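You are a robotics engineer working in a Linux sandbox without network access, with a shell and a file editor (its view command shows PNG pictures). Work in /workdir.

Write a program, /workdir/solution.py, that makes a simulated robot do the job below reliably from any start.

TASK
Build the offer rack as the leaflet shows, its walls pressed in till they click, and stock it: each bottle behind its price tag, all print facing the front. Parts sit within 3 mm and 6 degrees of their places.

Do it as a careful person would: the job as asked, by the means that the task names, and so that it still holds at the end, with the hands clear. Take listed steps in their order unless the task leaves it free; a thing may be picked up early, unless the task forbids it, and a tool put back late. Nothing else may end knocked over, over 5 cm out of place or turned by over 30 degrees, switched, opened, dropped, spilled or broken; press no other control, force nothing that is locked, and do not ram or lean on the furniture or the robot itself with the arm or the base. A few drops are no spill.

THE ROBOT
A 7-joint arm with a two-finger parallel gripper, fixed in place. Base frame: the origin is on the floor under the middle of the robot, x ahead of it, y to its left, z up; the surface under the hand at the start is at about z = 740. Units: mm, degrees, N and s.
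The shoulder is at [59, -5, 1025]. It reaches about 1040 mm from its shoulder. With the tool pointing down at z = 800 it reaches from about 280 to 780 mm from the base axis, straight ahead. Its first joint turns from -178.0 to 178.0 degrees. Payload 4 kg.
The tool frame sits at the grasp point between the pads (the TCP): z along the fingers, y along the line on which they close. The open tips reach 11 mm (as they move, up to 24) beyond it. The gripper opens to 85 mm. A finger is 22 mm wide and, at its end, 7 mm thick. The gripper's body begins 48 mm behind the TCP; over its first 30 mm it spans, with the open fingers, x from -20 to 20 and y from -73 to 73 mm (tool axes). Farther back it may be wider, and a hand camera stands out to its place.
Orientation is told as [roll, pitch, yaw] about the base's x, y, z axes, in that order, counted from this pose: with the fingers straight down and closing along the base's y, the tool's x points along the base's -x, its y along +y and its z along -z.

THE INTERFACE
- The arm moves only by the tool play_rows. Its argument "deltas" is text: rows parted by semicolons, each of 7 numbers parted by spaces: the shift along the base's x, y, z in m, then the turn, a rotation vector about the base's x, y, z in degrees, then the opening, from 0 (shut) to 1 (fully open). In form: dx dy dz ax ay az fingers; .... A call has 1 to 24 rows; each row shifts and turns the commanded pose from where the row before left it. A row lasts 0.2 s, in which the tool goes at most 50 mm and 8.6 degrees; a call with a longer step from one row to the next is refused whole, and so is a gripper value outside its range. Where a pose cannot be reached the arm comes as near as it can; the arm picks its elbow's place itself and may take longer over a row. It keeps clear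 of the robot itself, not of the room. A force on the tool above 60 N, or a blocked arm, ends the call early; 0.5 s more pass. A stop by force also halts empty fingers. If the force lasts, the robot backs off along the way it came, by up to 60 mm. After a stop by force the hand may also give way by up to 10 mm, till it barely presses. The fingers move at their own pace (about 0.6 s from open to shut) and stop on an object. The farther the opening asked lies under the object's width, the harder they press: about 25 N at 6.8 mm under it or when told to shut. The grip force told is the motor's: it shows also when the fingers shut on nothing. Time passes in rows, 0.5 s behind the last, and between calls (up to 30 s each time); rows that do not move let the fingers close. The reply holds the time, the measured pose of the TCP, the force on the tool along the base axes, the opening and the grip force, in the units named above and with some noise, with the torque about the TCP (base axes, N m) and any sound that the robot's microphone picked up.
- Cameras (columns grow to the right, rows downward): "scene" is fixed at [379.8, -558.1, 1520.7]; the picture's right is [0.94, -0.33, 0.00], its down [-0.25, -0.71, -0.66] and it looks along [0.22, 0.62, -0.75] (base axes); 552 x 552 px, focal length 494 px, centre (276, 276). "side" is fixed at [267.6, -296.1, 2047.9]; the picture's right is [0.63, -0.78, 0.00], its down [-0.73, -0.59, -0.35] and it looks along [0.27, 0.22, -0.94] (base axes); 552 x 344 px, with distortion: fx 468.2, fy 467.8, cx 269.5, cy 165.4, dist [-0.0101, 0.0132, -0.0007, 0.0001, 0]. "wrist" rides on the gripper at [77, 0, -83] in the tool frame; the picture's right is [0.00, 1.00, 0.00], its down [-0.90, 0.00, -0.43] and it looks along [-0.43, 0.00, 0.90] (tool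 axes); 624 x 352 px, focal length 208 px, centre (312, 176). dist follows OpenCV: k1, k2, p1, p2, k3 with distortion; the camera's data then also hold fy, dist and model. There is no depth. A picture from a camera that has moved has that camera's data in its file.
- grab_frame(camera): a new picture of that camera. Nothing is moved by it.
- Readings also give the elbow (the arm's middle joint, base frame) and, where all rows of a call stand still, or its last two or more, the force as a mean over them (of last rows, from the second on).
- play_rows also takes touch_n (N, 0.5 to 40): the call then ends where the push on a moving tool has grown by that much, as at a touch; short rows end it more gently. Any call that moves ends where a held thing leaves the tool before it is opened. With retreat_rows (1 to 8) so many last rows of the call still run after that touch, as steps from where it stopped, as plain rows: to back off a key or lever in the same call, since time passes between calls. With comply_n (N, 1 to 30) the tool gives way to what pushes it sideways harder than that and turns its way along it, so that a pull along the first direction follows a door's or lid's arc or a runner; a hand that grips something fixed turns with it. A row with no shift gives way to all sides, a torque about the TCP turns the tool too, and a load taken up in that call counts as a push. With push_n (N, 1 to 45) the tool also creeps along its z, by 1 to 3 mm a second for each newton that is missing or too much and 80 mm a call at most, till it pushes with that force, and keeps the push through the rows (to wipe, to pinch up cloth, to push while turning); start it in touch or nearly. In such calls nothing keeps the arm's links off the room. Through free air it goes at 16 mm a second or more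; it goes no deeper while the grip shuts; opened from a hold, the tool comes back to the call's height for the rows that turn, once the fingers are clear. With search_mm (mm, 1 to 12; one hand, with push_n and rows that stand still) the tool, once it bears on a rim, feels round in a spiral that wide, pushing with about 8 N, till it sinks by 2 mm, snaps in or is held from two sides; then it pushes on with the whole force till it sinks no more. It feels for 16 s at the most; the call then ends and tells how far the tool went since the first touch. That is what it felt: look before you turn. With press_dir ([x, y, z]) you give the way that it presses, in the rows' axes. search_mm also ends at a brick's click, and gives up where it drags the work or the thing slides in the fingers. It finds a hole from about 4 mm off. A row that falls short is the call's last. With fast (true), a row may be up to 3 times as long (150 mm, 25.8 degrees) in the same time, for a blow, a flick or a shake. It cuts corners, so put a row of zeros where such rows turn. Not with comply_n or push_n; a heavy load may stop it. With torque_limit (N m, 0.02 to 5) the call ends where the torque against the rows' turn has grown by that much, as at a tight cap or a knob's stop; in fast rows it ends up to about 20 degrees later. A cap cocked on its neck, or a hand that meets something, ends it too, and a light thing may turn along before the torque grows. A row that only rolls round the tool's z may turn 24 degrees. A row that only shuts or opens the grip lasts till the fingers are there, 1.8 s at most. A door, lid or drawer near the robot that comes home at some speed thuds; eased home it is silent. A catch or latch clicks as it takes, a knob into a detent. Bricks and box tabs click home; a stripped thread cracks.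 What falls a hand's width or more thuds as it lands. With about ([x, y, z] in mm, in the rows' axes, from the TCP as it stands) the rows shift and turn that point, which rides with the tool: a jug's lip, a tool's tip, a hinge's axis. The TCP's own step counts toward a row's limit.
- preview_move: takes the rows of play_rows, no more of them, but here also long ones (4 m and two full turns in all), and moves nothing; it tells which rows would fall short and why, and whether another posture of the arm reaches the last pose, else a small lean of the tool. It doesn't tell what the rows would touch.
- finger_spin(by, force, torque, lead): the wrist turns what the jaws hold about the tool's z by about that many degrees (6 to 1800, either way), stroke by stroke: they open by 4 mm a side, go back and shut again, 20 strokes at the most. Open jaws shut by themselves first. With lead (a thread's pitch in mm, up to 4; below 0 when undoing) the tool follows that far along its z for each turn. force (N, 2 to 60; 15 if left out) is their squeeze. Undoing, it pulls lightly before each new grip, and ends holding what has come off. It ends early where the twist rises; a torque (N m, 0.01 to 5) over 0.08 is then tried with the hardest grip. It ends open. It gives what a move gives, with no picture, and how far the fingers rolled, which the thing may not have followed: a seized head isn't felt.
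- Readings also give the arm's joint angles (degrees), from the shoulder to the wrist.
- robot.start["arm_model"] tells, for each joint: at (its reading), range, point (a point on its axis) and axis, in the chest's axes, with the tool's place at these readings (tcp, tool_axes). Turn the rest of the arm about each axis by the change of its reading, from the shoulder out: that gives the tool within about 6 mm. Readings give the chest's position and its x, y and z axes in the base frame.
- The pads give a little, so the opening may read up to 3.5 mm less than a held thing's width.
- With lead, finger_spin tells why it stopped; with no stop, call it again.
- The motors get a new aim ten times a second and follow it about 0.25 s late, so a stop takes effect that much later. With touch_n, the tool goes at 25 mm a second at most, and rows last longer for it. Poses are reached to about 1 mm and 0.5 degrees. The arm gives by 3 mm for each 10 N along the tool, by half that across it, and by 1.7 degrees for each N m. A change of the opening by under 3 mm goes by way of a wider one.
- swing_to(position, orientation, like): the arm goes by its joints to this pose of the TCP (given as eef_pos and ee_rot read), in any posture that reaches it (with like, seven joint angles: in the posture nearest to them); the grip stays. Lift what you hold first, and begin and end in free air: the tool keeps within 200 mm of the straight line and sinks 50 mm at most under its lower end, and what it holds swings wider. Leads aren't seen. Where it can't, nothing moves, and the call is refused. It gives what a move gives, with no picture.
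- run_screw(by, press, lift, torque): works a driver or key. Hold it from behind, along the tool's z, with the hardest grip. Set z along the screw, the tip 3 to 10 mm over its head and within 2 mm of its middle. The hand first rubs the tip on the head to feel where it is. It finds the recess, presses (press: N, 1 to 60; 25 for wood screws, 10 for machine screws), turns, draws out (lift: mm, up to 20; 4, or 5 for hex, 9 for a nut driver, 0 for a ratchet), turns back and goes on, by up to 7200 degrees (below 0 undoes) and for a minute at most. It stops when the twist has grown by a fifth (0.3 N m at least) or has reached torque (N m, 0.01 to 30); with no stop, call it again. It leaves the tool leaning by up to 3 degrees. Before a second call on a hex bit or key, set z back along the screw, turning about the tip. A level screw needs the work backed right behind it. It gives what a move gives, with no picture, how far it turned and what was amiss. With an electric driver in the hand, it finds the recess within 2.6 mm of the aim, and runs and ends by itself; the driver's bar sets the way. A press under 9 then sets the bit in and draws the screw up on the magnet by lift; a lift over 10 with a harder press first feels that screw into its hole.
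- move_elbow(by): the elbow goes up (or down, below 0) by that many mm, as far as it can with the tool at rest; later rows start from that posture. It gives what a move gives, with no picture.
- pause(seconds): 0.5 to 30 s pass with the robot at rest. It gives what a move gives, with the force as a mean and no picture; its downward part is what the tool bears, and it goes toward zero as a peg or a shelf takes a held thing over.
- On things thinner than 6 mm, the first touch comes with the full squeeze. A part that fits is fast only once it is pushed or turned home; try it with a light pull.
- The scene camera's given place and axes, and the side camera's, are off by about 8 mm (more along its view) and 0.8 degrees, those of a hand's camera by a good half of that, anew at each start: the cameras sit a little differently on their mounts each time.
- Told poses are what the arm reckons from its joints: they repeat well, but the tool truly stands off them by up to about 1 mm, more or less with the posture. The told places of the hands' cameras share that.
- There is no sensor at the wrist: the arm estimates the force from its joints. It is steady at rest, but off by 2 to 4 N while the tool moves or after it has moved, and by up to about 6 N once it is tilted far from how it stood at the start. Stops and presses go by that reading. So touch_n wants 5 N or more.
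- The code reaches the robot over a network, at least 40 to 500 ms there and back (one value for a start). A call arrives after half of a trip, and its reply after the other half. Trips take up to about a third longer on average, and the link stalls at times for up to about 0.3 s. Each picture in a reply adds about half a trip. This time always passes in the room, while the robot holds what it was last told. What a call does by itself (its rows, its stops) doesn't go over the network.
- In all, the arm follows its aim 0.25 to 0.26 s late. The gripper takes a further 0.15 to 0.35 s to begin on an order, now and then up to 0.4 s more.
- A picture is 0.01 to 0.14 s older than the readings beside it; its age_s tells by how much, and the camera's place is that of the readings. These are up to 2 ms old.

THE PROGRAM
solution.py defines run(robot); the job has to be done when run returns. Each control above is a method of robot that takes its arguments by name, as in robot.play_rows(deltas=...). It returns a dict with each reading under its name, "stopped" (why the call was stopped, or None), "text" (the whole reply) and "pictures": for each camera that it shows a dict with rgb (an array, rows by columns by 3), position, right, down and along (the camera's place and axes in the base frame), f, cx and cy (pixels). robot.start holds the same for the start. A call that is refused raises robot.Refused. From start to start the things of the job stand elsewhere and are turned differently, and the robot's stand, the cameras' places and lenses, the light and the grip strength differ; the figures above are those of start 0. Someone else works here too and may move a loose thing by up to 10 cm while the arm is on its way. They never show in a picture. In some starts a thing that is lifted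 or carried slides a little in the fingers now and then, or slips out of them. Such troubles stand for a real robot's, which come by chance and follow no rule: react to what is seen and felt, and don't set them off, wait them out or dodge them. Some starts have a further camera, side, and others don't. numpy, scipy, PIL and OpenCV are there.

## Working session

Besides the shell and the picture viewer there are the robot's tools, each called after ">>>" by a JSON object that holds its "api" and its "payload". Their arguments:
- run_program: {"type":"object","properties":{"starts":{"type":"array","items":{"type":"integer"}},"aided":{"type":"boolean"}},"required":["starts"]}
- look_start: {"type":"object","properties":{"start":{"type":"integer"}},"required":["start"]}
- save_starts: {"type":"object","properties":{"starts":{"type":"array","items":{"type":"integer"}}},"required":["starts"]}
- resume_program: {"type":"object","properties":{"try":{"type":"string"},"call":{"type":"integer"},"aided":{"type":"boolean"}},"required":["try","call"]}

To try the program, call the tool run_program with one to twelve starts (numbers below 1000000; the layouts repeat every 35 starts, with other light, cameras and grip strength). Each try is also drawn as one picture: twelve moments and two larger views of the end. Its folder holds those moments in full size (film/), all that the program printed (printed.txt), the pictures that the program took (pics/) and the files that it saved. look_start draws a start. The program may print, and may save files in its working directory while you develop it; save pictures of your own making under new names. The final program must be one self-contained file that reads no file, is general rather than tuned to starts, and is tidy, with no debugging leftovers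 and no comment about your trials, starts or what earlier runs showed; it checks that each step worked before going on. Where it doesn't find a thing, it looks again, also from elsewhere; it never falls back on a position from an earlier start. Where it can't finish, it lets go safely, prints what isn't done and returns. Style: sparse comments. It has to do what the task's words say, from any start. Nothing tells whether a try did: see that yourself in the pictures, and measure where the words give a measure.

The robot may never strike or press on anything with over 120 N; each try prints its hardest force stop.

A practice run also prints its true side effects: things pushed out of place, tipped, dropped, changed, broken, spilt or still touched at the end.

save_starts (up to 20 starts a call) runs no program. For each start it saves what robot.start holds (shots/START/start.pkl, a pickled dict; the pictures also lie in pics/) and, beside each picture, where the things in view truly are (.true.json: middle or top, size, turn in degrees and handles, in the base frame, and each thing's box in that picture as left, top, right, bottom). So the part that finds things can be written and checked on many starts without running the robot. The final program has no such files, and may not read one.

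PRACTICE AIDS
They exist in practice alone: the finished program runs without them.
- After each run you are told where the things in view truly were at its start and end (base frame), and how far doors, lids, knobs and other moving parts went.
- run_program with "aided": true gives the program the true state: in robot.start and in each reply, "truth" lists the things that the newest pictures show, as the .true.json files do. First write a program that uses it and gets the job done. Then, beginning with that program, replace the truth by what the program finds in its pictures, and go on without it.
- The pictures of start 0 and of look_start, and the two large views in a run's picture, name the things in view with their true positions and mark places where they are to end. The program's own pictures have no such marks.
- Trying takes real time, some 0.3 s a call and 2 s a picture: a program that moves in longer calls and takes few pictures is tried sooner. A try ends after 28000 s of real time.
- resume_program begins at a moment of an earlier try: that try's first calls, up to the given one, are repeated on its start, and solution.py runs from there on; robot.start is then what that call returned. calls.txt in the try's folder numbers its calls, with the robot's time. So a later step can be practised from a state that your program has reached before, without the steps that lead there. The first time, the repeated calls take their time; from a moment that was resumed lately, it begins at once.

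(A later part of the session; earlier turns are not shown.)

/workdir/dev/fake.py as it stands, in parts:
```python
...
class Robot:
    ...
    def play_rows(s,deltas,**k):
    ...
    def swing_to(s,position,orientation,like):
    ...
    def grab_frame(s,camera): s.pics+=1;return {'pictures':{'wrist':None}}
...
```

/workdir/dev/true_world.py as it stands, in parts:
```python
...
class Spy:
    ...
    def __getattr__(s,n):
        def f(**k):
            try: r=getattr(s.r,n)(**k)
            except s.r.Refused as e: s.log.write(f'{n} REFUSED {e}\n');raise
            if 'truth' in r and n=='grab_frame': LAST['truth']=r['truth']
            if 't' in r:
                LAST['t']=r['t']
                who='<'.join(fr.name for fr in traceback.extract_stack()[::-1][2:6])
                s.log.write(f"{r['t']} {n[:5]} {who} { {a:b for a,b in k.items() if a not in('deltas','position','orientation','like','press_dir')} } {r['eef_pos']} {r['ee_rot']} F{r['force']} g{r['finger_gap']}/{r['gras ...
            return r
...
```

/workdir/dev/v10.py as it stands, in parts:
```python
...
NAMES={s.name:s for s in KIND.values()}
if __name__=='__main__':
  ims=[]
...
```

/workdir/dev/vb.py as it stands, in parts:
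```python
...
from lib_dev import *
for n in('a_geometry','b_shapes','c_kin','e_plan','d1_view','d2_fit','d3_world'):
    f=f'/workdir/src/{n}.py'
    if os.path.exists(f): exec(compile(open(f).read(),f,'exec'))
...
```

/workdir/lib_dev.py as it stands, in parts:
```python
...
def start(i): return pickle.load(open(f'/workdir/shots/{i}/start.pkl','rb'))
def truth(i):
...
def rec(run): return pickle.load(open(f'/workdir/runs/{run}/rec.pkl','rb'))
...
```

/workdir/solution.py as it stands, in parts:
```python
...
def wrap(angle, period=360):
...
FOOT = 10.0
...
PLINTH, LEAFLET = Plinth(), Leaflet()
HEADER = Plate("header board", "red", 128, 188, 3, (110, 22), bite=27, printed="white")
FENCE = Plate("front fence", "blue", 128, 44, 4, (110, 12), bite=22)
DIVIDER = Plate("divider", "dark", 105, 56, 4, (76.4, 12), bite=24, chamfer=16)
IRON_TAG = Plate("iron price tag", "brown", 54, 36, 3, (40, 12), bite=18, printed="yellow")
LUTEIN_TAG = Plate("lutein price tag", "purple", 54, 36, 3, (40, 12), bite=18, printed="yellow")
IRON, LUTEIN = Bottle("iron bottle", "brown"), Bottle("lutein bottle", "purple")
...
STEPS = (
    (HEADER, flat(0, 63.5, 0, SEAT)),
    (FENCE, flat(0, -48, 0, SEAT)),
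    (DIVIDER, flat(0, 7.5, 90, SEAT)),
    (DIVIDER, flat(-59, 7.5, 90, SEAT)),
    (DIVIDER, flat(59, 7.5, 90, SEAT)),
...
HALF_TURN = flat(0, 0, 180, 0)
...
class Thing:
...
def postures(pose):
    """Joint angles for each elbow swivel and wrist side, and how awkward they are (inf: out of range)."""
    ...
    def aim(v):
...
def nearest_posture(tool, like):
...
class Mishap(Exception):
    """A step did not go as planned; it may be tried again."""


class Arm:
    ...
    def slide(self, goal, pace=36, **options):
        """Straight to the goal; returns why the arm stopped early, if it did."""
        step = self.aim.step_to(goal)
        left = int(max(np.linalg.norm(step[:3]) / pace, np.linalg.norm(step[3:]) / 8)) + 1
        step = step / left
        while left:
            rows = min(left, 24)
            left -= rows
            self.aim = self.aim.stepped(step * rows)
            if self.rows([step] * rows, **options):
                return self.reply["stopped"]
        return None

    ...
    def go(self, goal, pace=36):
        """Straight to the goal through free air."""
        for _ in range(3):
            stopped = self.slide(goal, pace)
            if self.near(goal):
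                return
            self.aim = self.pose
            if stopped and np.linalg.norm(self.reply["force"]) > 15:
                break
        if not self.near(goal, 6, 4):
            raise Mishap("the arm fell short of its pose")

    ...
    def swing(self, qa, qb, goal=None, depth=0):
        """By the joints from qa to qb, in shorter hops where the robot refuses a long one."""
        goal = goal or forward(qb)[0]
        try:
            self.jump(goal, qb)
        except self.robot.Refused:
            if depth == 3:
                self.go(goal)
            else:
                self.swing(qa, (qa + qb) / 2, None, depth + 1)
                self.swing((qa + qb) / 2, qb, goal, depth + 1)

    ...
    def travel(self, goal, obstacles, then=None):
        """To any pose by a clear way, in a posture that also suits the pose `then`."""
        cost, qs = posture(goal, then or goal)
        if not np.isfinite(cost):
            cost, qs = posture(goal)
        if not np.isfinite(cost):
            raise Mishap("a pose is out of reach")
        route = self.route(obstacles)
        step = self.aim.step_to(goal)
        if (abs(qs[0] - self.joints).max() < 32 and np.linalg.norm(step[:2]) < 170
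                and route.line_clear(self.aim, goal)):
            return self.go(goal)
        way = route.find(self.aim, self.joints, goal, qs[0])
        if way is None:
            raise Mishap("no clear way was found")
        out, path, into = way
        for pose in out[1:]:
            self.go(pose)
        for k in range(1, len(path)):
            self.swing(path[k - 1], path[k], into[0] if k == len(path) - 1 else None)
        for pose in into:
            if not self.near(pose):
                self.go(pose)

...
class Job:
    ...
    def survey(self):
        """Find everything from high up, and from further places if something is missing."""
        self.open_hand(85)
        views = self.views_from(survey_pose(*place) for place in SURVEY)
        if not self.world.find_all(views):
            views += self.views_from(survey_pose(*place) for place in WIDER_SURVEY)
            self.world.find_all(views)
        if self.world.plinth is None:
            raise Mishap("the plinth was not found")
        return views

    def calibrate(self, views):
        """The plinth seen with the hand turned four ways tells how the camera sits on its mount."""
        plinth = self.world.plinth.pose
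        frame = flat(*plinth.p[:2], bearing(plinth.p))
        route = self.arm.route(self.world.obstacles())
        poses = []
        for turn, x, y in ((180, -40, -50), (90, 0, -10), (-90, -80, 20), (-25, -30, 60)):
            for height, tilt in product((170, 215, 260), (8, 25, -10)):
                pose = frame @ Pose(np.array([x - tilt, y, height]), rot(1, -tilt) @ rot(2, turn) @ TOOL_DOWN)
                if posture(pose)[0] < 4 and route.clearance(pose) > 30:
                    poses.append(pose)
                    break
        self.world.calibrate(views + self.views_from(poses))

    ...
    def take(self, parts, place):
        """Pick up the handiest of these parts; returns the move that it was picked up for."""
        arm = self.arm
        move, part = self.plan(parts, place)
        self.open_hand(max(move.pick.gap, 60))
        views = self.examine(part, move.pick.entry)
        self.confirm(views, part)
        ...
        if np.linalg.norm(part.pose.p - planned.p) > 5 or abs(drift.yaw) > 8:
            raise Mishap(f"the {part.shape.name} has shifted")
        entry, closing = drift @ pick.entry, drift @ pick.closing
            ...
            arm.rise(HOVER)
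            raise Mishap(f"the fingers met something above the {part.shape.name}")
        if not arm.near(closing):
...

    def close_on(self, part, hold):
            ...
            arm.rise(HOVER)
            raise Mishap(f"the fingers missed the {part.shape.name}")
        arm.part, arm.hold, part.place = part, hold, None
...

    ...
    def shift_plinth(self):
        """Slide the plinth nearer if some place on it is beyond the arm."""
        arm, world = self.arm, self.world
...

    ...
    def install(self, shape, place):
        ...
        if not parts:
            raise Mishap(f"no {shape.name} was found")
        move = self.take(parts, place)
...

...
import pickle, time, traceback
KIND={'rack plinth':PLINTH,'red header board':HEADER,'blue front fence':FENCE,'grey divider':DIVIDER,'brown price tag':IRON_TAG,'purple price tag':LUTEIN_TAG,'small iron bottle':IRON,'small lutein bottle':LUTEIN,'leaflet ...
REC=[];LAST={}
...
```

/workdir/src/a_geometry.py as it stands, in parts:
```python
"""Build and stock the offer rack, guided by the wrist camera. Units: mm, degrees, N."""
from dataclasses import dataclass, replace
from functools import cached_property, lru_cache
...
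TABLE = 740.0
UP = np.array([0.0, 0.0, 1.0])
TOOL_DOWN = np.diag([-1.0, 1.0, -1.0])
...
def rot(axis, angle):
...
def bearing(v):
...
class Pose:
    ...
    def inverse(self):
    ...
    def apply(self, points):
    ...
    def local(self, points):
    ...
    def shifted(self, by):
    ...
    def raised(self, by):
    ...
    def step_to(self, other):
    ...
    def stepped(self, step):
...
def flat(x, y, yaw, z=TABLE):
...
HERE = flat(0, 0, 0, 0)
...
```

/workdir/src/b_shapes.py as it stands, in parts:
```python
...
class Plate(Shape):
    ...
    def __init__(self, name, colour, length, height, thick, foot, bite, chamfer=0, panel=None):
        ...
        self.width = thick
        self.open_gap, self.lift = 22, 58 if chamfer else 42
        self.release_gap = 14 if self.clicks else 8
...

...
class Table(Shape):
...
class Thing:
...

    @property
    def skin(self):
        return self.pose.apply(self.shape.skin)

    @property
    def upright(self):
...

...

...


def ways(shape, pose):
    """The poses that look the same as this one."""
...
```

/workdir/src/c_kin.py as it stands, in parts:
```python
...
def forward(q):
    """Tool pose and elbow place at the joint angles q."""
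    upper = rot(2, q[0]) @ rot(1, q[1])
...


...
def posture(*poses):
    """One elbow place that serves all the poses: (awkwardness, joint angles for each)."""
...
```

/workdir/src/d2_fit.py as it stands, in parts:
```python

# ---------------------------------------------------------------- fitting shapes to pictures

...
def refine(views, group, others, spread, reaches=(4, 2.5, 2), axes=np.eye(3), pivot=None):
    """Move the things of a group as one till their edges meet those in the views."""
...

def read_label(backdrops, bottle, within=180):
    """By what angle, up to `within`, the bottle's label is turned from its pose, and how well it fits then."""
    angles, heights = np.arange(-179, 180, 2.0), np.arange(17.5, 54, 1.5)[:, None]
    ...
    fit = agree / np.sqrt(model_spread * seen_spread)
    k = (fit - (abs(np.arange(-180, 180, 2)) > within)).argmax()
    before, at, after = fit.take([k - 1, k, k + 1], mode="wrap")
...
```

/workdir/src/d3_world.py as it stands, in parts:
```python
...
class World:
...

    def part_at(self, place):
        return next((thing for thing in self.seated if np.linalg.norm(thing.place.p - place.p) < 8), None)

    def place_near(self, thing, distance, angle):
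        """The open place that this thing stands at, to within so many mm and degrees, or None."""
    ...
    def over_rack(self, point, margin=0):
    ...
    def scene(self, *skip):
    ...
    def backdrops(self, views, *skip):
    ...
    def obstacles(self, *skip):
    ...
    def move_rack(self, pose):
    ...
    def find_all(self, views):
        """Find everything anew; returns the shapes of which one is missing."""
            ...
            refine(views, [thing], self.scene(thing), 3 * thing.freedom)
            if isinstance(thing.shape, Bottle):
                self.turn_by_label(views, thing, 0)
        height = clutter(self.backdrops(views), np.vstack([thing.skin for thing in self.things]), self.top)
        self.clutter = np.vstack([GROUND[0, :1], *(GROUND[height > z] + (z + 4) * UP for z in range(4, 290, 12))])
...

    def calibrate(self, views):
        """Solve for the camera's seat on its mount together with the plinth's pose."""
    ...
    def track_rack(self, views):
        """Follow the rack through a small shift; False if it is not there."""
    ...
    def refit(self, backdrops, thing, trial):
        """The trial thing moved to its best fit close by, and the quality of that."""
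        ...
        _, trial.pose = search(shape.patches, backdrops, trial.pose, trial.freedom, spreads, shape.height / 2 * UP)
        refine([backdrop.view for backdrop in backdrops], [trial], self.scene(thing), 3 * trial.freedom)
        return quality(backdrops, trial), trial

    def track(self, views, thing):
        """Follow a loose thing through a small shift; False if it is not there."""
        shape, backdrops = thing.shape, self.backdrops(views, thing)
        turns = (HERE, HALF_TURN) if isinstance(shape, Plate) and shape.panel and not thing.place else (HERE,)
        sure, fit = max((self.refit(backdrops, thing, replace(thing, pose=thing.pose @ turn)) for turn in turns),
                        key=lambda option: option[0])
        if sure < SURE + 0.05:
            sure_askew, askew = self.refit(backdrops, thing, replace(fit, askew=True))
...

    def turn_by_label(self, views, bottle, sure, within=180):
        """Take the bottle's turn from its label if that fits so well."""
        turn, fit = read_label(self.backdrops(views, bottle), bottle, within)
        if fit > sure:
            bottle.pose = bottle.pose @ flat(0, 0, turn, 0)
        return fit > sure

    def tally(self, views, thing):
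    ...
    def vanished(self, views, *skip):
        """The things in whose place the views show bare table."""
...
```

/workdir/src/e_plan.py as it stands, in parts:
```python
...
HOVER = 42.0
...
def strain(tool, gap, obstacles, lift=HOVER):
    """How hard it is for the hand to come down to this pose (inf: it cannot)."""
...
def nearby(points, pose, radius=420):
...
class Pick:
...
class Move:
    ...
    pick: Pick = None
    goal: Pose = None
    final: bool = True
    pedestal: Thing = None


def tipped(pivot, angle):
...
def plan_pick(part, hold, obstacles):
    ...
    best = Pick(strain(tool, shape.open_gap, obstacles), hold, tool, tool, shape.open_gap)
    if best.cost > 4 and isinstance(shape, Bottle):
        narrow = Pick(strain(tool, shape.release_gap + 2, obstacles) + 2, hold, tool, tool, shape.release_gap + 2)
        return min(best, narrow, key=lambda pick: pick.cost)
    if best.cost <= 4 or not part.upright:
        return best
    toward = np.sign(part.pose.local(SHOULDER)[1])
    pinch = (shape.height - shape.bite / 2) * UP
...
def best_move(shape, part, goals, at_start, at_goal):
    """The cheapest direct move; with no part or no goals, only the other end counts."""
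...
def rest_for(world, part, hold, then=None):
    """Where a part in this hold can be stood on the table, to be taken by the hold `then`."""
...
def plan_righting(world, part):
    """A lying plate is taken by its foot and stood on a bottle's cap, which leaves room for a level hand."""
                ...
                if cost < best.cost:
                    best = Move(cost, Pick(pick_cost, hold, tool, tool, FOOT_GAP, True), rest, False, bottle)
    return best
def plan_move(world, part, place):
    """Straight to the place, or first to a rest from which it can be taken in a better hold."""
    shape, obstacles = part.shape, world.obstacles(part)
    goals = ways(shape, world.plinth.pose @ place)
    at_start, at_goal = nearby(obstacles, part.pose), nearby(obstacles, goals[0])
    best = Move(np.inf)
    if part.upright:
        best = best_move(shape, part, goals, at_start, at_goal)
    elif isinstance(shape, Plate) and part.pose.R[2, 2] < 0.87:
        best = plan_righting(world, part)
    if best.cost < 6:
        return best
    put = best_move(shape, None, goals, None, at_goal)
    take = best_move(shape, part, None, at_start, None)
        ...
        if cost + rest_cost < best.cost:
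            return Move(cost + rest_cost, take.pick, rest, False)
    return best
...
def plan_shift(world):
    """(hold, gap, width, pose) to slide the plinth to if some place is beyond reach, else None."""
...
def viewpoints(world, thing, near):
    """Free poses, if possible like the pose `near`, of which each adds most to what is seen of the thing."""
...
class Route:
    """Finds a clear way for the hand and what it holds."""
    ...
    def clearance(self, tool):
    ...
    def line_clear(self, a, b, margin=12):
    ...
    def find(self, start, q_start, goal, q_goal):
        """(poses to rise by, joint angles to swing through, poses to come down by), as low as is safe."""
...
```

```bash
cd /workdir; df -h . | tail -1; du -sh runs/010_start101; ls runs/010_start101 | head; ls runs/010_start101/pics | head -8; ls runs/010_start101/pics | wc -l; head -5 runs/010_start101/calls.txt | cut -c1-200; cat runs/010_start101/pics/$(ls runs/010_start101/pics | grep json | sed -n 8p) | head -c 900; python3 -c "
import lib_dev
r=lib_dev.rec('010_start101');print(r[10]['pic'].keys());print(r[10]['truth'][0])"
```

```text
/dev/vda        252G  3.1G   79G   4% /
79M	runs/010_start101
calls.txt
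film
film.png
log.txt
pics
printed.txt
rec.pkl
solution.py
000_scene.json
000_scene.png
000_side.json
000_side.png
000_wrist.json
000_wrist.png
002_wrist.json
002_wrist.png
158
1 1.3 s play_rows
2 1.6 s grab_frame
3 4.0 s swing_to
4 4.3 s grab_frame
5 7.0 s swing_to
{"position": [711.8, 231.7, 1167.1], "right": [0.3057, -0.9521, 0.0012], "down": [-0.9253, -0.2968, 0.2361], "along": [-0.2244, -0.0733, -0.9717], "f": 207.6, "cx": 312.0, "cy": 176.0, "age_s": 0.045}dict_keys(['position', 'right', 'down', 'along', 'f', 'cx', 'cy', 'age_s', 'rgb'])
{'name': 'rack plinth', 'centre': [489.0, 193.0, 751.0], 'size': [152.0, 172.0, 22.0], 'yaw': 105.0, 'tilt': 0, 'foot_top_z': [740.0, 762.0]}
```

```bash
cd /workdir; cp -r src src_old2; python3 - <<'EOF'
import re
def sub(f,a,b):
    p=f'/workdir/src/{f}.py';s=open(p).read();assert s.count(a)==1,(f,a,s.count(a));open(p,'w').write(s.replace(a,b))
sub('d2_fit','''def read_label(backdrops, bottle, within=180):
    """By what angle, up to `within`, the bottle's label is turned from its pose, and how well it fits then."""''',
'''def read_label(backdrops, bottle, favour):
    """By what angle the bottle's label is turned from its pose, and how well it fits then. Small turns get the favour."""''')
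sub('d2_fit','k = (fit - (abs(np.arange(-180, 180, 2)) > within)).argmax()','k = (fit + favour * (abs(np.arange(-180, 180, 2)) < 22)).argmax()')
sub('d3_world','''    def turn_by_label(self, views, bottle, sure, within=180):
        """Take the bottle's turn from its label if that fits so well."""
        turn, fit = read_label(self.backdrops(views, bottle), bottle, within)
        if fit > sure:
            bottle.pose = bottle.pose @ flat(0, 0, turn, 0)
        return fit > sure
''','''    def turn_by_label(self, views, thing):
        """Take a standing bottle's turn from its label; False if too little of that is seen to be sure."""
        if not (isinstance(thing.shape, Bottle) and thing.upright):
            return True
        turn, fit = read_label(self.backdrops(views, thing), thing, 0.2 * self.over_rack(thing.middle))
        if fit > LIKELY:
            thing.pose = thing.pose @ flat(0, 0, turn, 0)
        return fit > SURE
''')
sub('d3_world','''            if isinstance(thing.shape, Bottle):
                self.turn_by_label(views, thing, 0)
''','''            self.turn_by_label(views, thing)
''')
sub('d3_world','''        refine([backdrop.view for backdrop in backdrops], [trial], self.scene(thing), 3 * trial.freedom)
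        return quality''','''        refine([backdrop.view for backdrop in backdrops], [trial], self.scene(thing), 3 * trial.freedom)
        if isinstance(shape, Bottle):
            trial.pose = trial.pose @ flat(0, 0, (trial.pose.inverse() @ thing.pose).yaw, 0)
        return quality''')
sub('d3_world','''        turns = (HERE, HALF_TURN) if isinstance(shape, Plate) and shape.panel and not thing.place else (HERE,)
        sure, fit = max((self.refit(backdrops, thing, replace(thing, pose=thing.pose @ turn)) for turn in turns),
                        key=lambda option: option[0])
''','''        poses = [thing.pose]
        if isinstance(shape, Plate) and not thing.place:
            if self.place_near(thing, 5, 10):
                poses.append(thing.pose.raised(FOOT))
            if shape.panel:
                poses.append(thing.pose @ HALF_TURN)
        sure, fit = max((self.refit(backdrops, thing, replace(thing, pose=pose)) for pose in poses), key=lambda fit: fit[0])
''')
sub('b_shapes','22, 58 if chamfer else 42','22, 62 if chamfer else 42')
sub('e_plan','''    if best.cost > 4 and isinstance(shape, Bottle):
        narrow = Pick(strain(tool, shape.release_gap + 2, obstacles) + 2, hold, tool, tool, shape.release_gap + 2)
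        return min(best, narrow, key=lambda pick: pick.cost)
    if best.cost <= 4 or not part.upright:
        return best
''','''    if best.cost > 4:
        narrow = Pick(strain(tool, shape.release_gap + 2, obstacles) + 2, hold, tool, tool, shape.release_gap + 2)
        best = min(best, narrow, key=lambda pick: pick.cost)
    if best.cost <= 4 or isinstance(shape, Bottle) or not part.upright or abs(part.pose.p[2] - TABLE) > 5:
        return best
''')
sub('e_plan','''    goal: Pose = None
    final: bool = True
    pedestal: Thing = None
''','''    goal: Pose = None
    pedestal: Thing = None
    place: Pose = None
    nudge: bool = False
''')
sub('e_plan',"FOOT_GAP, True), rest, False, bottle)","FOOT_GAP, True), rest, bottle)")
sub('e_plan','''    goals = ways(shape, world.plinth.pose @ place)
    at_start, at_goal = nearby(obstacles, part.pose), nearby(obstacles, goals[0])
    best = Move(np.inf)
    if part.upright:
        best = best_move(shape, part, goals, at_start, at_goal)
    elif isinstance(shape, Plate) and part.pose.R[2, 2] < 0.87:
        best = plan_righting(world, part)
    if best.cost < 6:
        return best
''','''    almost = world.place_near(part, 13, 20)
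    goals = [world.plinth.pose @ way for way in ([almost] if almost else ways(shape, place))]
    at_start, at_goal = nearby(obstacles, part.pose), nearby(obstacles, goals[0])
    best = Move(np.inf)
    if part.upright or almost:
        best = best_move(shape, part, goals, at_start, at_goal)
        best = replace(best, place=best.goal and world.plinth.pose.inverse() @ best.goal, nudge=bool(almost))
    elif isinstance(shape, Plate) and part.pose.R[2, 2] < 0.87:
        best = plan_righting(world, part)
    if best.cost < 6 or almost:
        return best
''')
sub('e_plan',"return Move(cost + rest_cost, take.pick, rest, False)","return Move(cost + rest_cost, take.pick, rest)")
EOF
cat > src/f_arm.py <<'EOF'


# ---------------------------------------------------------------- arm control

SAG = 14.0


class Mishap(Exception):
    """A step did not go as planned; it may be tried again."""


class Arm:
    def __init__(self, robot):
        self.robot, self.reply = robot, robot.start
        self.aim, self.gap = self.pose, 85.0
        self.part = self.hold = self.width = self.origin = None
        self.clicked = False

    @property
    def pose(self):
        turn = Rotation.from_euler("xyz", self.reply["ee_rot"], degrees=True).as_matrix()
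        return Pose(np.array(self.reply["eef_pos"], float), turn @ TOOL_DOWN)

    @property
    def joints(self):
        return np.array(self.reply["joint angles"], float)

    @property
    def opening(self):
        return float(self.reply["finger_gap"])

    def holding(self, width):
        return max(1.2, width - 6) < self.opening < width + 3

    def note(self, reply):
        self.reply, part = reply, self.part
        self.clicked |= any(word in str(reply.get("heard", "")) for word in ("snap", "click"))
        if reply["stopped"]:
            self.aim = self.pose
        if part:
            part.pose = self.pose @ self.hold.inverse()
            if not self.holding(self.width):
                self.part, part.pose = None, flat(*part.pose.p[:2], part.pose.yaw)
                raise Mishap(f"the {part.shape.name} slipped out of the fingers")

    def rows(self, steps, **options):
        text = ";".join(" ".join(f"{v:.6f}" for v in (*step[:3] / 1000, *step[3:], self.gap / 85)) for step in steps)
        self.note(self.robot.play_rows(deltas=text, **options))
        return self.reply["stopped"]

    def still(self, rows=1, **options):
        return self.rows([np.zeros(6)] * rows, **options)

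    def grip(self, gap):
        if abs(gap - self.gap) >= 3:
            self.gap = gap
            self.still()

    def slide(self, goal, pace=36, **options):
        """Straight to the goal; returns why the arm stopped early, if it did."""
        step = self.aim.step_to(goal)
        left = int(max(np.linalg.norm(step[:3]) / pace, np.linalg.norm(step[3:]) / min(pace, 8))) + 1
        step = step / left
        while left:
            rows = min(left, 24)
            left -= rows
            self.aim = self.aim.stepped(step * rows)
            if self.rows([step] * rows, **options):
                return self.reply["stopped"]
        return None

    def near(self, goal, distance=2.0, angle=1.2):
        off = self.pose.step_to(goal)
        return np.linalg.norm(off[:3]) < distance and np.linalg.norm(off[3:]) < angle

    def go(self, goal, pace=36):
        """Straight to the goal through free air."""
        for _ in range(3):
            stopped = self.slide(goal, pace)
            if self.near(goal):
                return
            self.aim = self.pose
            if stopped and np.linalg.norm(self.reply["force"]) > 15:
                break
        if not self.near(goal, 6, 4):
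            raise Mishap("the arm fell short of its pose")

    def approach(self, goal, stages, force, away=UP):
        """Feel the way to the goal, making up for the arm's own error at each stage; returns how far off it ends."""
        error = np.zeros(3)
        for distance in stages:
            if distance < (self.pose.p - goal.p) @ away - 2:
                if self.slide(goal.shifted(distance * away - error), 4, touch_n=force):
                    break
                error = self.pose.p - self.aim.p
                error = np.clip(error - away * (error @ away), -1.5, 1.5)
        return (self.pose.p - goal.p) @ away

    def press(self, force, **options):
        stopped = self.still(5, push_n=force, press_dir=[0, 0, -1], **options)
        self.aim = self.pose
        return stopped or ""

    def resists_pull(self):
        return bool(self.slide(self.aim.raised(6), 2, touch_n=8))

    def withdraw(self, by, away=UP):
        self.slide(self.aim.shifted(by * away), 14)
        self.aim = self.aim if self.near(self.aim) else self.pose

    def jump(self, goal, like):
        turn = Rotation.from_matrix(goal.R @ TOOL_DOWN).as_euler("xyz", degrees=True)
        reply = self.robot.swing_to(position=goal.p.tolist(), orientation=turn.tolist(), like=like.tolist())
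        self.aim = goal
        self.note(reply)

    def swing(self, qa, qb, goal=None, depth=0):
        """By the joints from qa to qb, in shorter hops where the robot refuses a long one."""
        goal = goal or forward(qb)[0]
        try:
            self.jump(goal, qb)
        except self.robot.Refused:
            if depth == 3:
                self.go(goal)
            else:
                self.swing(qa, (qa + qb) / 2, None, depth + 1)
                self.swing((qa + qb) / 2, qb, goal, depth + 1)

    def route(self, obstacles):
        """Leaves room for a held part to sag in the fingers."""
        if not self.part:
            return Route(obstacles, min(85.0, self.opening))
        skin = self.part.shape.skin
        return Route(obstacles, self.opening, self.hold.local(np.vstack([skin, skin[skin[:, 2] < 12] - SAG * UP])))

    def travel(self, goal, obstacles, then=None):
        """To any pose by a clear way, in a posture that also suits the pose `then`."""
        cost, qs = posture(goal, then or goal)
        if not np.isfinite(cost):
            cost, qs = posture(goal)
        if not np.isfinite(cost):
            raise Mishap("a pose is out of reach")
        route = self.route(obstacles)
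        step = self.aim.step_to(goal)
        if (abs(qs[0] - self.joints).max() < 32 and np.linalg.norm(step[:2]) < 170
                and route.line_clear(self.aim, goal)):
            return self.go(goal)
        way = route.find(self.aim, self.joints, goal, qs[0])
        if way is None:
            raise Mishap("no clear way was found")
        out, path, into = way
        for pose in out[1:]:
            self.go(pose)
        for k in range(1, len(path)):
            self.swing(path[k - 1], path[k], into[0] if k == len(path) - 1 else None)
        for pose in into:
            if not self.near(pose):
                self.go(pose)
EOF
cat > src/g_job.py <<'EOF'


# ---------------------------------------------------------------- the job

# Survey poses: distance and bearing from the base, height, turn about the tool, outward tilt.
SURVEY = ((450, 17, 1060, -28, 0), (450, 48, 1060, -28, 0), (450, -14, 1060, -28, 0),
          (690, -6, 1070, 180, 12), (690, 18, 1070, 180, 12), (690, 42, 1070, 180, 12))
WIDER_SURVEY = ((600, 60, 1060, -90, 0), (600, 32, 1060, -90, 0), (600, 4, 1060, -90, 0),
                (520, -28, 1060, -90, 0), (400, 0, 1040, 180, -8), (400, 38, 1040, 180, -8))
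TRIES = 18


def survey_pose(distance, heading, height, turn, tilt):
    return Pose(rot(2, heading) @ (distance, 0, height), rot(2, heading) @ rot(1, -tilt) @ rot(2, turn) @ TOOL_DOWN)


def poses_over_plinth(world):
    """The plinth seen with the hand turned four ways tells how the camera sits on its mount."""
    middle = world.plinth.pose.p
    frame, route = flat(*middle[:2], bearing(middle)), Route(world.obstacles(), 85)
    for turn, x, y in ((180, -40, -50), (90, 0, -10), (-90, -80, 20), (-25, -30, 60)):
        poses = (frame @ Pose(np.array([x - tilt, y, height]), rot(1, -tilt) @ rot(2, turn) @ TOOL_DOWN)
                 for height, tilt in product((170, 215, 260), (8, 25, -10)))
        yield from islice((pose for pose in poses if posture(pose)[0] < 4 and route.clearance(pose) > 30), 1)


class Job:
    def __init__(self, robot):
        self.robot, self.arm, self.world = robot, Arm(robot), World()
        self.lost, self.calibrated, self.doubts = True, False, []
        self.tries, self.placings = Counter(), Counter()
        self.errors = Mishap, robot.Refused, ValueError

    def travel(self, goal, then=None):
        self.arm.travel(goal, self.world.obstacles(self.arm.part), then)

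    # ------------------------------------------------------------ looking

    def look(self):
        picture = self.robot.grab_frame(camera="wrist")["pictures"]["wrist"]
        return self.world.view(picture, self.arm.pose, self.arm.opening)

    def views_from(self, poses):
        for pose in poses:
            try:
                self.travel(pose)
            except Mishap:
                continue
            self.arm.grip(85)
            yield self.look()

    def survey(self):
        """Find everything from high up, and from further places if something is missing."""
        world = self.world
        views = self.doubts + list(self.views_from(survey_pose(*place) for place in SURVEY))
        if not views or world.find_all(views):
            views += self.views_from(survey_pose(*place) for place in WIDER_SURVEY)
            if not views or PLINTH in world.find_all(views):
                raise Mishap("the plinth was not found")
        if not self.calibrated:
            views += self.views_from(poses_over_plinth(world))
            world.calibrate(views)
            world.find_all(views)
            self.calibrated = True

    def confirm(self, views, thing):
        """Measure the thing afresh, and make sure that nothing else in sight has been moved."""
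        world = self.world
        gone = world.vanished(views[-1:], self.arm.part)
        if world.over_rack(thing.middle) and not world.track_rack(views):
            gone.append(world.plinth)
        if thing is not world.plinth and not world.track(views, thing):
            gone.append(thing)
        if gone:
            self.doubts = self.doubts[-1:] + views[-1:] * (self.arm.part is None)
            raise Mishap(f"the {gone[0].shape.name} is not where it was")

    def examine(self, thing, near):
        """Measure a thing from two sides, or from more till its label has been read."""
        views = []
        for view in self.views_from(islice(viewpoints(self.world, thing, near), 5)):
            views.append(view)
            if len(views) > 1:
                self.confirm(views, thing)
                if self.world.turn_by_label(views, thing):
                    break
        return views

    # ------------------------------------------------------------ handling

    def take(self, part, pick, views):
        """Close the fingers on the part."""
        arm, planned = self.arm, part.pose
        away = UP if part.upright else -pick.entry.R[:, 2]
        arm.grip(pick.gap)
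        self.travel(pick.entry.shifted(HOVER * away), pick.closing)
        self.confirm(views + [self.look()], part)
        entry, closing = (part.pose @ planned.inverse() @ pose for pose in (pick.entry, pick.closing))
        if not arm.near(entry.shifted(HOVER * away), 8, 10):
            raise Mishap(f"the {part.shape.name} has shifted")
        self.doubts = []
        arm.go(entry.shifted(HOVER * away))
        stages, force = ((15, -5), 5) if pick.by_foot else ((15, 0), 9)
        if arm.approach(entry, stages, force, away) > 5:
            arm.withdraw(HOVER, away)
            raise Mishap(f"the fingers met something above the {part.shape.name}")
        if pick.closing is not pick.entry:
            arm.slide(closing, 6)
        width = FOOT if pick.by_foot else part.shape.width
        arm.grip(min(width + 7, pick.gap))
        arm.grip(0)
        if not arm.holding(width):
            arm.grip(pick.gap)
            arm.withdraw(HOVER, away)
            raise Mishap(f"the fingers missed the {part.shape.name}")
        hold = pick.hold @ Pose(closing.local(arm.pose.p) * (1, 0, 1), np.eye(3))
        arm.part, arm.hold, arm.width, arm.origin, part.askew = part, hold, width, part.pose, False

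    def let_go(self, pose, gap, away=UP):
        arm = self.arm
        arm.part.pose, arm.part = pose, None
        arm.grip(gap)
        arm.withdraw(HOVER, away)

    def stand(self, rest, pedestal=None):
        """Stand the held part on the table or on a bottle's cap."""
        arm, world = self.arm, self.world
        goal = rest @ arm.hold
        self.travel(goal.raised(30 if pedestal else HOVER), goal)
        if arm.approach(goal, (22, -35), 5) > SAG + 6:
            world.clutter = np.vstack([world.clutter, rest.apply(arm.part.shape.skin)])
            arm.withdraw(20)
            raise Mishap(f"something is in the way of the {arm.part.shape.name}")
        self.let_go(rest, arm.width + 13, -goal.R[:, 2] if pedestal else UP)

    def carry_to(self, place):
        """Bring the held part over its place in the rack."""
        arm, world, shape = self.arm, self.world, self.arm.part.shape
        goal = world.plinth.pose @ place @ arm.hold
        front = -world.plinth.pose.R[:, 1] * (shape.lift > HOVER)
        for distance in (22, 14, 7, 0):
            wait = goal.raised(shape.lift).shifted(distance * front)
            if posture(goal, wait)[0] < posture(goal)[0] + 6:
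                break
        self.travel(wait, goal)
        self.confirm([self.look()], world.plinth)
        arm.go((world.plinth.pose @ place @ arm.hold).raised(shape.lift))

    def put(self, place):
        """Lower the held part into its place and let go of it there."""
        arm, part = self.arm, self.arm.part
        shape, pose = part.shape, self.world.plinth.pose @ place
        goal = pose @ arm.hold
        arm.clicked = False
        if isinstance(shape, Bottle):
            home = arm.approach(goal, (22, 6, -12), 6) < SAG + 5
        else:
            home = self.insert(goal, shape.clicks)
        if not home:
            arm.slide(goal.raised(shape.lift + SAG), 8)
            raise Mishap(f"the {shape.name} did not go into its place")
        self.let_go(pose, shape.release_gap)
        part.place = place if shape.clicks else None

    def insert(self, goal, clicks):
        """Feel a foot into its pocket, and press a wall till it clicks; False if it does not go home."""
        arm = self.arm
        height = arm.approach(goal, (FOOT + 16, FOOT + 3, -6), 7)
        if height > FOOT + SAG + 5:
            return False
        within = height < FOOT / 2
        if not (within or arm.clicked):
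            within = "sank" in arm.press(14 if clicks else 9, search_mm=4) or arm.pose.p[2] - goal.p[2] < FOOT / 2
        if not clicks or arm.clicked:
            return within or arm.clicked
        for force in (14, 20, 26) if within else ():
            if not arm.clicked:
                arm.press(force)
        arm.press(2)
        return arm.clicked or arm.resists_pull()

    def put_away(self):
        """Free the hand: stand the part on bare table, or else put it back, or else down right here."""
        arm = self.arm
        for last_resort in (False, False, True):
            try:
                if arm.part:
                    self.stand(not last_resort and rest_for(self.world, arm.part, arm.hold)[1] or arm.origin)
            except self.errors as mishap:
                print(mishap)
        if arm.part:
            arm.approach(arm.aim, (-400,), 5)
            self.let_go(arm.part.pose, arm.width + 13)

    def shift_plinth(self):
        """Slide the plinth nearer if some place on it is beyond the arm."""
        arm, world = self.arm, self.world
        shift = plan_shift(world)
        if shift is None:
            return
        hold, gap, width, there = shift
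        arm.grip(gap)
        self.travel((world.plinth.pose @ hold).raised(75), world.plinth.pose @ hold)
        self.confirm([self.look()], world.plinth)
        grip = world.plinth.pose @ hold
        arm.go(grip.raised(30))
        if arm.approach(grip, (12, 0), 8) < 3:
            arm.grip(0)
            if arm.holding(width):
                arm.slide(there @ hold, 5)
                world.move_rack(there)
            arm.grip(gap)
        arm.withdraw(75)
        self.confirm([self.look()], world.plinth)

    # ------------------------------------------------------------ the steps

    def choose(self, shape, place):
        """The part to work on, and the hand's likely pose at it. One that is under way comes first."""
        world = self.world
        parts = [thing for thing in world.things if thing.shape is shape and not thing.place]
        if not parts:
            raise Mishap(f"no {shape.name} was found")
        for part in parts:
            if world.over_rack(part.middle) or part.pose.p[2] > TABLE + 60:
                return part, self.arm.aim
        move, part = min(((plan_move(world, part, place), part) for part in parts), key=lambda option: option[0].cost)
        return part, move.pick.entry if move.pick else self.arm.aim

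    def accept(self, part, placings):
        """Take a tag or bottle as done if it is seen in its place. Each correction allows it a little more."""
        if isinstance(part.shape, Bottle):
            part.place = self.world.place_near(part, min(1.6 + 0.3 * placings, 2.8), min(3 + 0.5 * placings, 5.5))
        elif not part.shape.clicks:
            part.place = self.world.place_near(part, 4, 8)
        return part.place

    def advance(self, shape, place):
        """Bring a part one move nearer to this place."""
        arm, world = self.arm, self.world
        part, near = self.choose(shape, place)
        views = self.examine(part, near)
        if views and self.accept(part, self.placings[place]):
            return
        move = plan_move(world, part, place)
        if move.pedestal:
            self.examine(move.pedestal, move.pick.entry)
            move = plan_move(world, part, place)
        if not move.pick:
            raise Mishap(f"the {shape.name} cannot be reached")
        self.take(part, move.pick, views)
        if move.nudge:
            if not arm.resists_pull():
                arm.slide((world.plinth.pose @ move.place @ arm.hold).raised(max(6, part.pose.p[2] - move.goal.p[2])), 2, touch_n=8)
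        else:
            arm.withdraw(HOVER)
            if not move.place:
                return self.stand(move.goal, move.pedestal)
            self.carry_to(move.place)
        self.put(move.place)
        self.placings[place] += 1

    def recover(self):
        """Free the hand and find everything again."""
        if self.world.things:
            self.put_away()
            self.arm.withdraw(25)
        self.survey()
        self.lost = False
        if all(thing.upright and not self.world.over_rack(thing.middle) for thing in self.world.loose):
            self.shift_plinth()

    def open_steps(self):
        return [(shape, place) for shape, place in STEPS if not self.world.part_at(place)]

    def complete(self):
        """Work through the open steps in their order; False if one of them will not succeed."""
        while steps := self.open_steps():
            self.tries[steps[0]] += not self.lost or not self.world.loose
            if self.tries[steps[0]] > TRIES:
                return False
            try:
                self.recover() if self.lost else self.advance(*steps[0])
            except self.errors as mishap:
                print(mishap)
                self.tries[steps[0]] += self.lost
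                self.lost = True
        return True

    def run(self):
        done = self.complete()
        for shape, place in STEPS:
            if done and not shape.clicks:
                self.world.part_at(place).place, self.placings[place] = None, TRIES
                done = self.complete()
        try:
            self.put_away()
            self.travel(survey_pose(*SURVEY[0]))
        except self.errors as mishap:
            print(mishap)
        missing = [shape.name for shape, _ in self.open_steps()]
        print("Not in place: " + ", ".join(missing) if missing else "The rack is built and stocked.")


def run(robot):
    Job(robot).run()
EOF
python3 - <<'EOF'
def sub(f,a,b):
    p=f'/workdir/src/{f}.py';s=open(p).read();assert s.count(a)==1,(f,a,s.count(a));open(p,'w').write(s.replace(a,b))
sub('a_geometry','from dataclasses import','from collections import Counter\nfrom dataclasses import')
sub('d3_world','''    def part_at(self, place):''','''    @property
    def loose(self):
        return [thing for thing in self.things if not thing.place and thing.shape not in (PLINTH, LEAFLET)]

    def part_at(self, place):''')
sub('g_job',"parts = [thing for thing in world.things if thing.shape is shape and not thing.place]","parts = [thing for thing in world.loose if thing.shape is shape]")
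sub('g_job','''            self.tries[steps[0]] += not self.lost or not self.world.loose
''','''            self.tries[steps[0]] += 1
''')
sub('g_job','''                self.tries[steps[0]] += self.lost
''','')
sub('g_job','TRIES = 18','TRIES = 26')
EOF
```

```text
(no output)
```

```bash
cd /workdir; cat > dev/spy.py <<'EOF'


import pickle, time, traceback
KIND={'rack plinth':PLINTH,'red header board':HEADER,'blue front fence':FENCE,'grey divider':DIVIDER,'brown price tag':IRON_TAG,'purple price tag':LUTEIN_TAG,'small iron bottle':IRON,'small lutein bottle':LUTEIN,'leaflet':LEAFLET}
REC=[];LAST={'truth':[]};LOG=open('log.txt','w')
def say(*a): print(*a,file=LOG,flush=True)
def tpose(t):
    p=flat(*t['centre'][:2],t['yaw']+(90 if 'div' in t['name'] else 0),t['centre'][2]-t['size'][2]/2)
    return p@flat(0,-96.5,0,0) if t['name']=='leaflet' else p
def err(th):
    c=[t for t in LAST['truth'] if KIND.get(t['name']) is th.shape]
    t=min(c,key=lambda t:np.linalg.norm(t['centre']-th.middle),default=None)
    if t is None: return f'{th.shape.name} unseen'
    if th.shape is LEAFLET: return f'leaflet {(th.pose.p-tpose(t).p).round().tolist()}'
    tilt=np.degrees(np.arccos(np.clip(th.pose.R[2,2],-1,1)))
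    return f"{th.shape.name} at {th.middle.round().astype(int).tolist()} e{(th.middle-t['centre']).round(1).tolist()} yaw {wrap(th.pose.yaw-tpose(t).yaw,th.shape.period):.1f} tilt {tilt:.0f}/{t['tilt']}{' askew' if th.askew else ''}"
class Spy:
    def __init__(s,r): s.r=r;s.start=r.start;s.Refused=r.Refused;REC.append(('start',{k:v for k,v in r.start.items() if k!='pictures'}))
    def __getattr__(s,n):
        def f(**k):
            try: r=getattr(s.r,n)(**k)
            except s.r.Refused as e: say(f'{len(REC)} {n} REFUSED {e}');REC.append((n,str(e)));raise
            keep={a:b for a,b in r.items() if a!='pictures'}
            if n=='grab_frame':
                LAST['truth']=r.get('truth',[]);pic=dict(r['pictures']['wrist']);pic['rgb']=cv2.imencode('.png',np.asarray(pic['rgb']))[1];keep['pictures']={'wrist':pic}
                say(len(REC),'PIC')
            elif 't' in r:
                who='<'.join(fr.name for fr in traceback.extract_stack()[::-1][2:7] if fr.name not in('slide','still','w'))
                say(f"{len(REC)} t{r['t']} {who} { {a:b for a,b in k.items() if a not in('deltas','position','orientation','like','press_dir')} or ''} {r['eef_pos']} {r['ee_rot']} F{r['force']} g{r['finger_gap']}/{r['grasp_force']} q{np.round(r['joint angles']).astype(int).tolist()} {r.get('heard','')} {(r['stopped'] or '').replace('; the commanded pose is now the measured one','').replace('the force on the tool changed by as much as was asked','touch')[:200]}")
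            REC.append((n,keep))
            return r
        return f
def hook(cls,name,after):
    orig=getattr(cls,name)
    def w(s,*a,**k):
        try: r=orig(s,*a,**k)
        except Mishap as e: say('# MISHAP in',name,e);raise
        except Exception: say('# ERROR',traceback.format_exc());raise
        after(s,r,*a);return r
    setattr(cls,name,w)
def off(w,th):
    ds=[(w.plinth.pose@way).inverse()@th.pose for sh,pl in STEPS if sh is th.shape for way in ways(sh,pl)]
    d=min(ds,key=lambda d:np.linalg.norm(d.p)+abs(d.yaw)/100);return f'off {d.p.round(1).tolist()} {d.yaw:.1f}'
def true_offs(T):
    pl=next((tpose(t) for t in T if t['name']=='rack plinth'),None);out=[]
    for sh,place in STEPS if pl else ():
        c=[((pl@place).inverse()@tpose(t),t) for t in T if KIND.get(t['name']) is sh]
        d,t=min(c,key=lambda d:np.linalg.norm(d[0].p),default=(None,None))
        out.append(d and (d.p,wrap(d.yaw,sh.period),t['tilt']))
    return out
def after_accept(s,r,part,n):
    if s.world.over_rack(part.middle):
        k=min(range(11),key=lambda k:np.linalg.norm((s.world.plinth.pose@STEPS[k][1]).p-part.pose.p));t=(true_offs(LAST['truth']) or [None]*11)[k]
        say('# ACCEPT',k,n,bool(r),off(s.world,part),'true',t and (t[0].round(1).tolist(),round(t[1]),t[2]))
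hook(Job,'confirm',lambda s,r,v,th:say('# confirm',len(v),err(th)))
hook(Job,'examine',lambda s,r,th,near:say('# examined',len(r),err(th)))
hook(Job,'accept',after_accept)
hook(Job,'take',lambda s,r,th,pick,v:say('# took',th.shape.name,f'cost {pick.cost:.1f} gap {pick.gap:.0f} foot {pick.by_foot} tipped {pick.entry is not pick.closing}'))
hook(Job,'advance',lambda s,r,*a:None)
hook(Job,'recover',lambda s,r:None)
hook(World,'find_all',lambda s,r,v:say('# found',len(v),'missing',[x.name for x in r],*['\n#   '+err(t) for t in s.things if not t.place]))
hook(World,'turn_by_label',lambda s,r,v,th:r or say('# label unread',len(v)))
def run(robot):
    t0=time.time();job=Job(Spy(robot))
    try: job.run()
    except Exception as e: print('ERR',repr(e)[:300],[f.name for f in traceback.extract_tb(e.__traceback__)])
    try:
        job.look();o=true_offs(LAST['truth'])
        print('offs',' '.join('?' if t is None else f'{np.linalg.norm(t[0]):.1f}/{t[1]:.0f}' for t in o[5:]),'walls',round(max([np.linalg.norm(t[0]) for t in o[:5] if t],default=-1),1),end=' ')
    except Exception as e: print(repr(e))
    pickle.dump(REC,open('rec2.pkl','wb'))
    print('real',round(time.time()-t0),'cpu',round(time.process_time()),'pics',sum(n=='grab_frame' for n,_ in REC))
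EOF
cat > build.sh <<'EOF'
#!/bin/bash
# usage: build.sh [dev]
cd /workdir
cat src/{a_geometry,b_shapes,c_kin,d1_view,d2_fit,d3_world,e_plan,f_arm,g_job}.py > solution.py
[ "$1" = dev ] && cat dev/spy.py >> solution.py
python3 -c "compile(open('solution.py').read(),'solution.py','exec')" && wc -l solution.py
EOF
chmod +x build.sh
cat > dev/fake.py <<'EOF'
"""Kinematic stand-in: runs Job over the saved layouts without the simulator."""
import sys,time,pickle,traceback; sys.path.insert(0,'/workdir')
import lib_dev
for n in('a_geometry','b_shapes','c_kin','d1_view','d2_fit','d3_world','e_plan','f_arm','g_job'):
    f=f'/workdir/src/{n}.py';exec(compile(open(f).read(),f,'exec'))
KIND={'rack plinth':PLINTH,'red header board':HEADER,'blue front fence':FENCE,'grey divider':DIVIDER,'brown price tag':IRON_TAG,'purple price tag':LUTEIN_TAG,'small iron bottle':IRON,'small lutein bottle':LUTEIN,'leaflet':LEAFLET}
def tpose(t):
    p=flat(*t['centre'][:2],t['yaw']+(90 if 'div' in t['name'] else 0),TABLE)
    return p@flat(0,-96.5,0,0) if t['name']=='leaflet' else p
Real=World
class World(Real):
    def load(s,T):
        s.things=[Thing(KIND[t['name']],tpose(t)) for t in T if t['name'] in KIND and not(t['name']=='leaflet' and t['centre'][1]<-300)]
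        s.plinth=next(t for t in s.things if t.shape is PLINTH);s.x0=min(t.pose.p[0] for t in s.things)-40;s.y0=s.plinth.pose.p[1]
        s.table=Thing(Table(np.array([(s.x0+a,s.y0+b,TABLE) for a in(0,620) for b in(-400,400)])),HERE)
    def bare_table(s,m):
        g=np.mgrid[300:900:12,-300:700:12].reshape(2,-1).T
        return g[(g[:,0]>s.x0+m)&(g[:,0]<s.x0+430-m)&(abs(g[:,1]-s.y0)<350-m)]
    def view(s,*a): return None
    def find_all(s,views):
        if not s.things: s.load(s.T)
        return []
    def calibrate(s,views): pass
    def vanished(s,*a): return []
    def track(s,*a): return True
    track_rack=turn_by_label=track
class Robot:
    class Refused(Exception): pass
    def __init__(s,st):
        s.start=st;s.q=np.array(st['joint angles'],float);s.pose=Arm(s).pose;s.gap=85;s.t=0;s.pics=0;s.bad=0
    def rep(s):
        return {'eef_pos':s.pose.p,'ee_rot':Rotation.from_matrix(s.pose.R@TOOL_DOWN).as_euler('xyz',degrees=True),'joint angles':s.q,'finger_gap':max(s.gap,s.job.arm.width or 0),'stopped':None,'force':[0,0,0],'heard':'snap'}
    def play_rows(s,deltas,**k):
        for r in deltas.split(';'):
            v=np.array(r.split(),float);s.pose=s.pose.stepped(np.r_[v[:3]*1000,v[3:6]]);s.gap=v[6]*85;s.t+=.2
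            if not np.isfinite(postures(s.pose)[1].min()): s.bad+=1
            else: s.q=nearest_posture(s.pose,s.q)
        s.t+=.8
        return s.rep()
    def swing_to(s,position,orientation,like):
        s.pose=Pose(np.array(position),Rotation.from_euler('xyz',orientation,degrees=True).as_matrix()@TOOL_DOWN);s.t+=1+abs(np.array(like)-s.q).max()/20;s.q=np.array(like)
        return s.rep()
    def grab_frame(s,camera): s.pics+=1;return {'pictures':{'wrist':None}}
def make(i):
    r=Robot(lib_dev.start(i));job=r.job=Job(r);job.world.T=lib_dev.truth(i);arm=job.arm;job.notes=[]
    oa=arm.approach
    arm.approach=lambda goal,stages,force,away=UP: oa(goal,[max(d,0) for d in stages],force,away)
    arm.holding=lambda w: True
    ot,os_,ov=job.take,job.stand,job.views_from
    def take(part,pick,views):
        if pick.cost>4: job.notes.append(f'{part.shape.name[:6]} pick {pick.cost:.0f}')
        if len(views)<2: job.notes.append(f'{part.shape.name[:6]} views {len(views)}')
        ot(part,pick,views)
    def stand(*a): job.notes.append('stand '+arm.part.shape.name[:6]);os_(*a)
    otr=job.travel
    def travel(*a):
        try: otr(*a)
        except Mishap as e: job.notes.append(f'[{e} {traceback.extract_stack()[-2].name}]');raise
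    job.take,job.stand,job.travel=take,stand,travel
    return job,r
if __name__=='__main__':
    for i in map(int,sys.argv[1:]) if sys.argv[1:] else range(35):
        job,r=make(i);t0=time.time()
        try: job.run()
        except Exception as e: traceback.print_exc()
        print(i,'seated',len(job.world.seated),'t',round(r.t),'pics',r.pics,'bad',r.bad,'cpu',round(time.time()-t0),job.notes,flush=True)
EOF
export OMP_NUM_THREADS=1; (python3 dev/fake.py $(seq 0 2 34) > /tmp/f0.txt 2>&1 & python3 dev/fake.py $(seq 1 2 34) > /tmp/f1.txt 2>&1; wait); cat /tmp/f0.txt /tmp/f1.txt | grep -v "is built" | cut -c1-260
```

```text
0 seated 11 t 762 pics 78 bad 0 cpu 23 []
2 seated 11 t 750 pics 78 bad 0 cpu 26 ['header pick 5', 'lutein pick 5']
4 seated 11 t 812 pics 78 bad 0 cpu 22 []
6 seated 11 t 719 pics 78 bad 0 cpu 21 ['front  pick 5']
8 seated 11 t 727 pics 78 bad 0 cpu 24 []
10 seated 11 t 846 pics 78 bad 0 cpu 19 []
12 seated 11 t 788 pics 78 bad 0 cpu 21 ['lutein pick 6']
14 seated 11 t 709 pics 78 bad 0 cpu 21 ['iron p pick 6']
16 seated 11 t 778 pics 78 bad 0 cpu 12 []
18 seated 11 t 776 pics 78 bad 0 cpu 19 []
20 seated 11 t 793 pics 78 bad 0 cpu 14 []
22 seated 11 t 718 pics 78 bad 0 cpu 20 []
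24 seated 11 t 807 pics 78 bad 0 cpu 22 ['header pick 5', 'front  pick 5', 'iron p pick 4']
26 seated 11 t 765 pics 78 bad 0 cpu 14 []
28 seated 11 t 913 pics 86 bad 0 cpu 40 ['header pick 5', 'stand iron b', 'stand lutein']
30 seated 11 t 789 pics 78 bad 0 cpu 17 []
32 seated 11 t 735 pics 78 bad 0 cpu 18 []
34 seated 11 t 804 pics 78 bad 0 cpu 18 []
1 seated 11 t 793 pics 78 bad 0 cpu 19 ['header pick 7']
3 seated 11 t 748 pics 78 bad 0 cpu 26 []
5 seated 11 t 761 pics 78 bad 0 cpu 19 []
7 seated 11 t 772 pics 78 bad 0 cpu 25 []
9 seated 11 t 700 pics 78 bad 0 cpu 21 []
11 seated 11 t 736 pics 78 bad 0 cpu 21 []
13 seated 11 t 775 pics 78 bad 0 cpu 17 []
15 seated 11 t 807 pics 81 bad 0 cpu 27 ['header pick 9', 'stand lutein']
17 seated 11 t 753 pics 78 bad 0 cpu 19 ['lutein pick 10']
19 seated 11 t 800 pics 80 bad 0 cpu 31 []
21 seated 11 t 738 pics 78 bad 0 cpu 35 ['divide pick 4']
23 seated 11 t 806 pics 78 bad 0 cpu 21 []
25 seated 11 t 714 pics 78 bad 0 cpu 18 []
27 seated 11 t 784 pics 78 bad 0 cpu 23 []
29 seated 11 t 786 pics 78 bad 0 cpu 20 []
31 seated 11 t 736 pics 78 bad 0 cpu 20 []
33 seated 11 t 736 pics 78 bad 0 cpu 21 []
```

```bash
cd /workdir; ./build.sh dev
```

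```text
2106 solution.py
```

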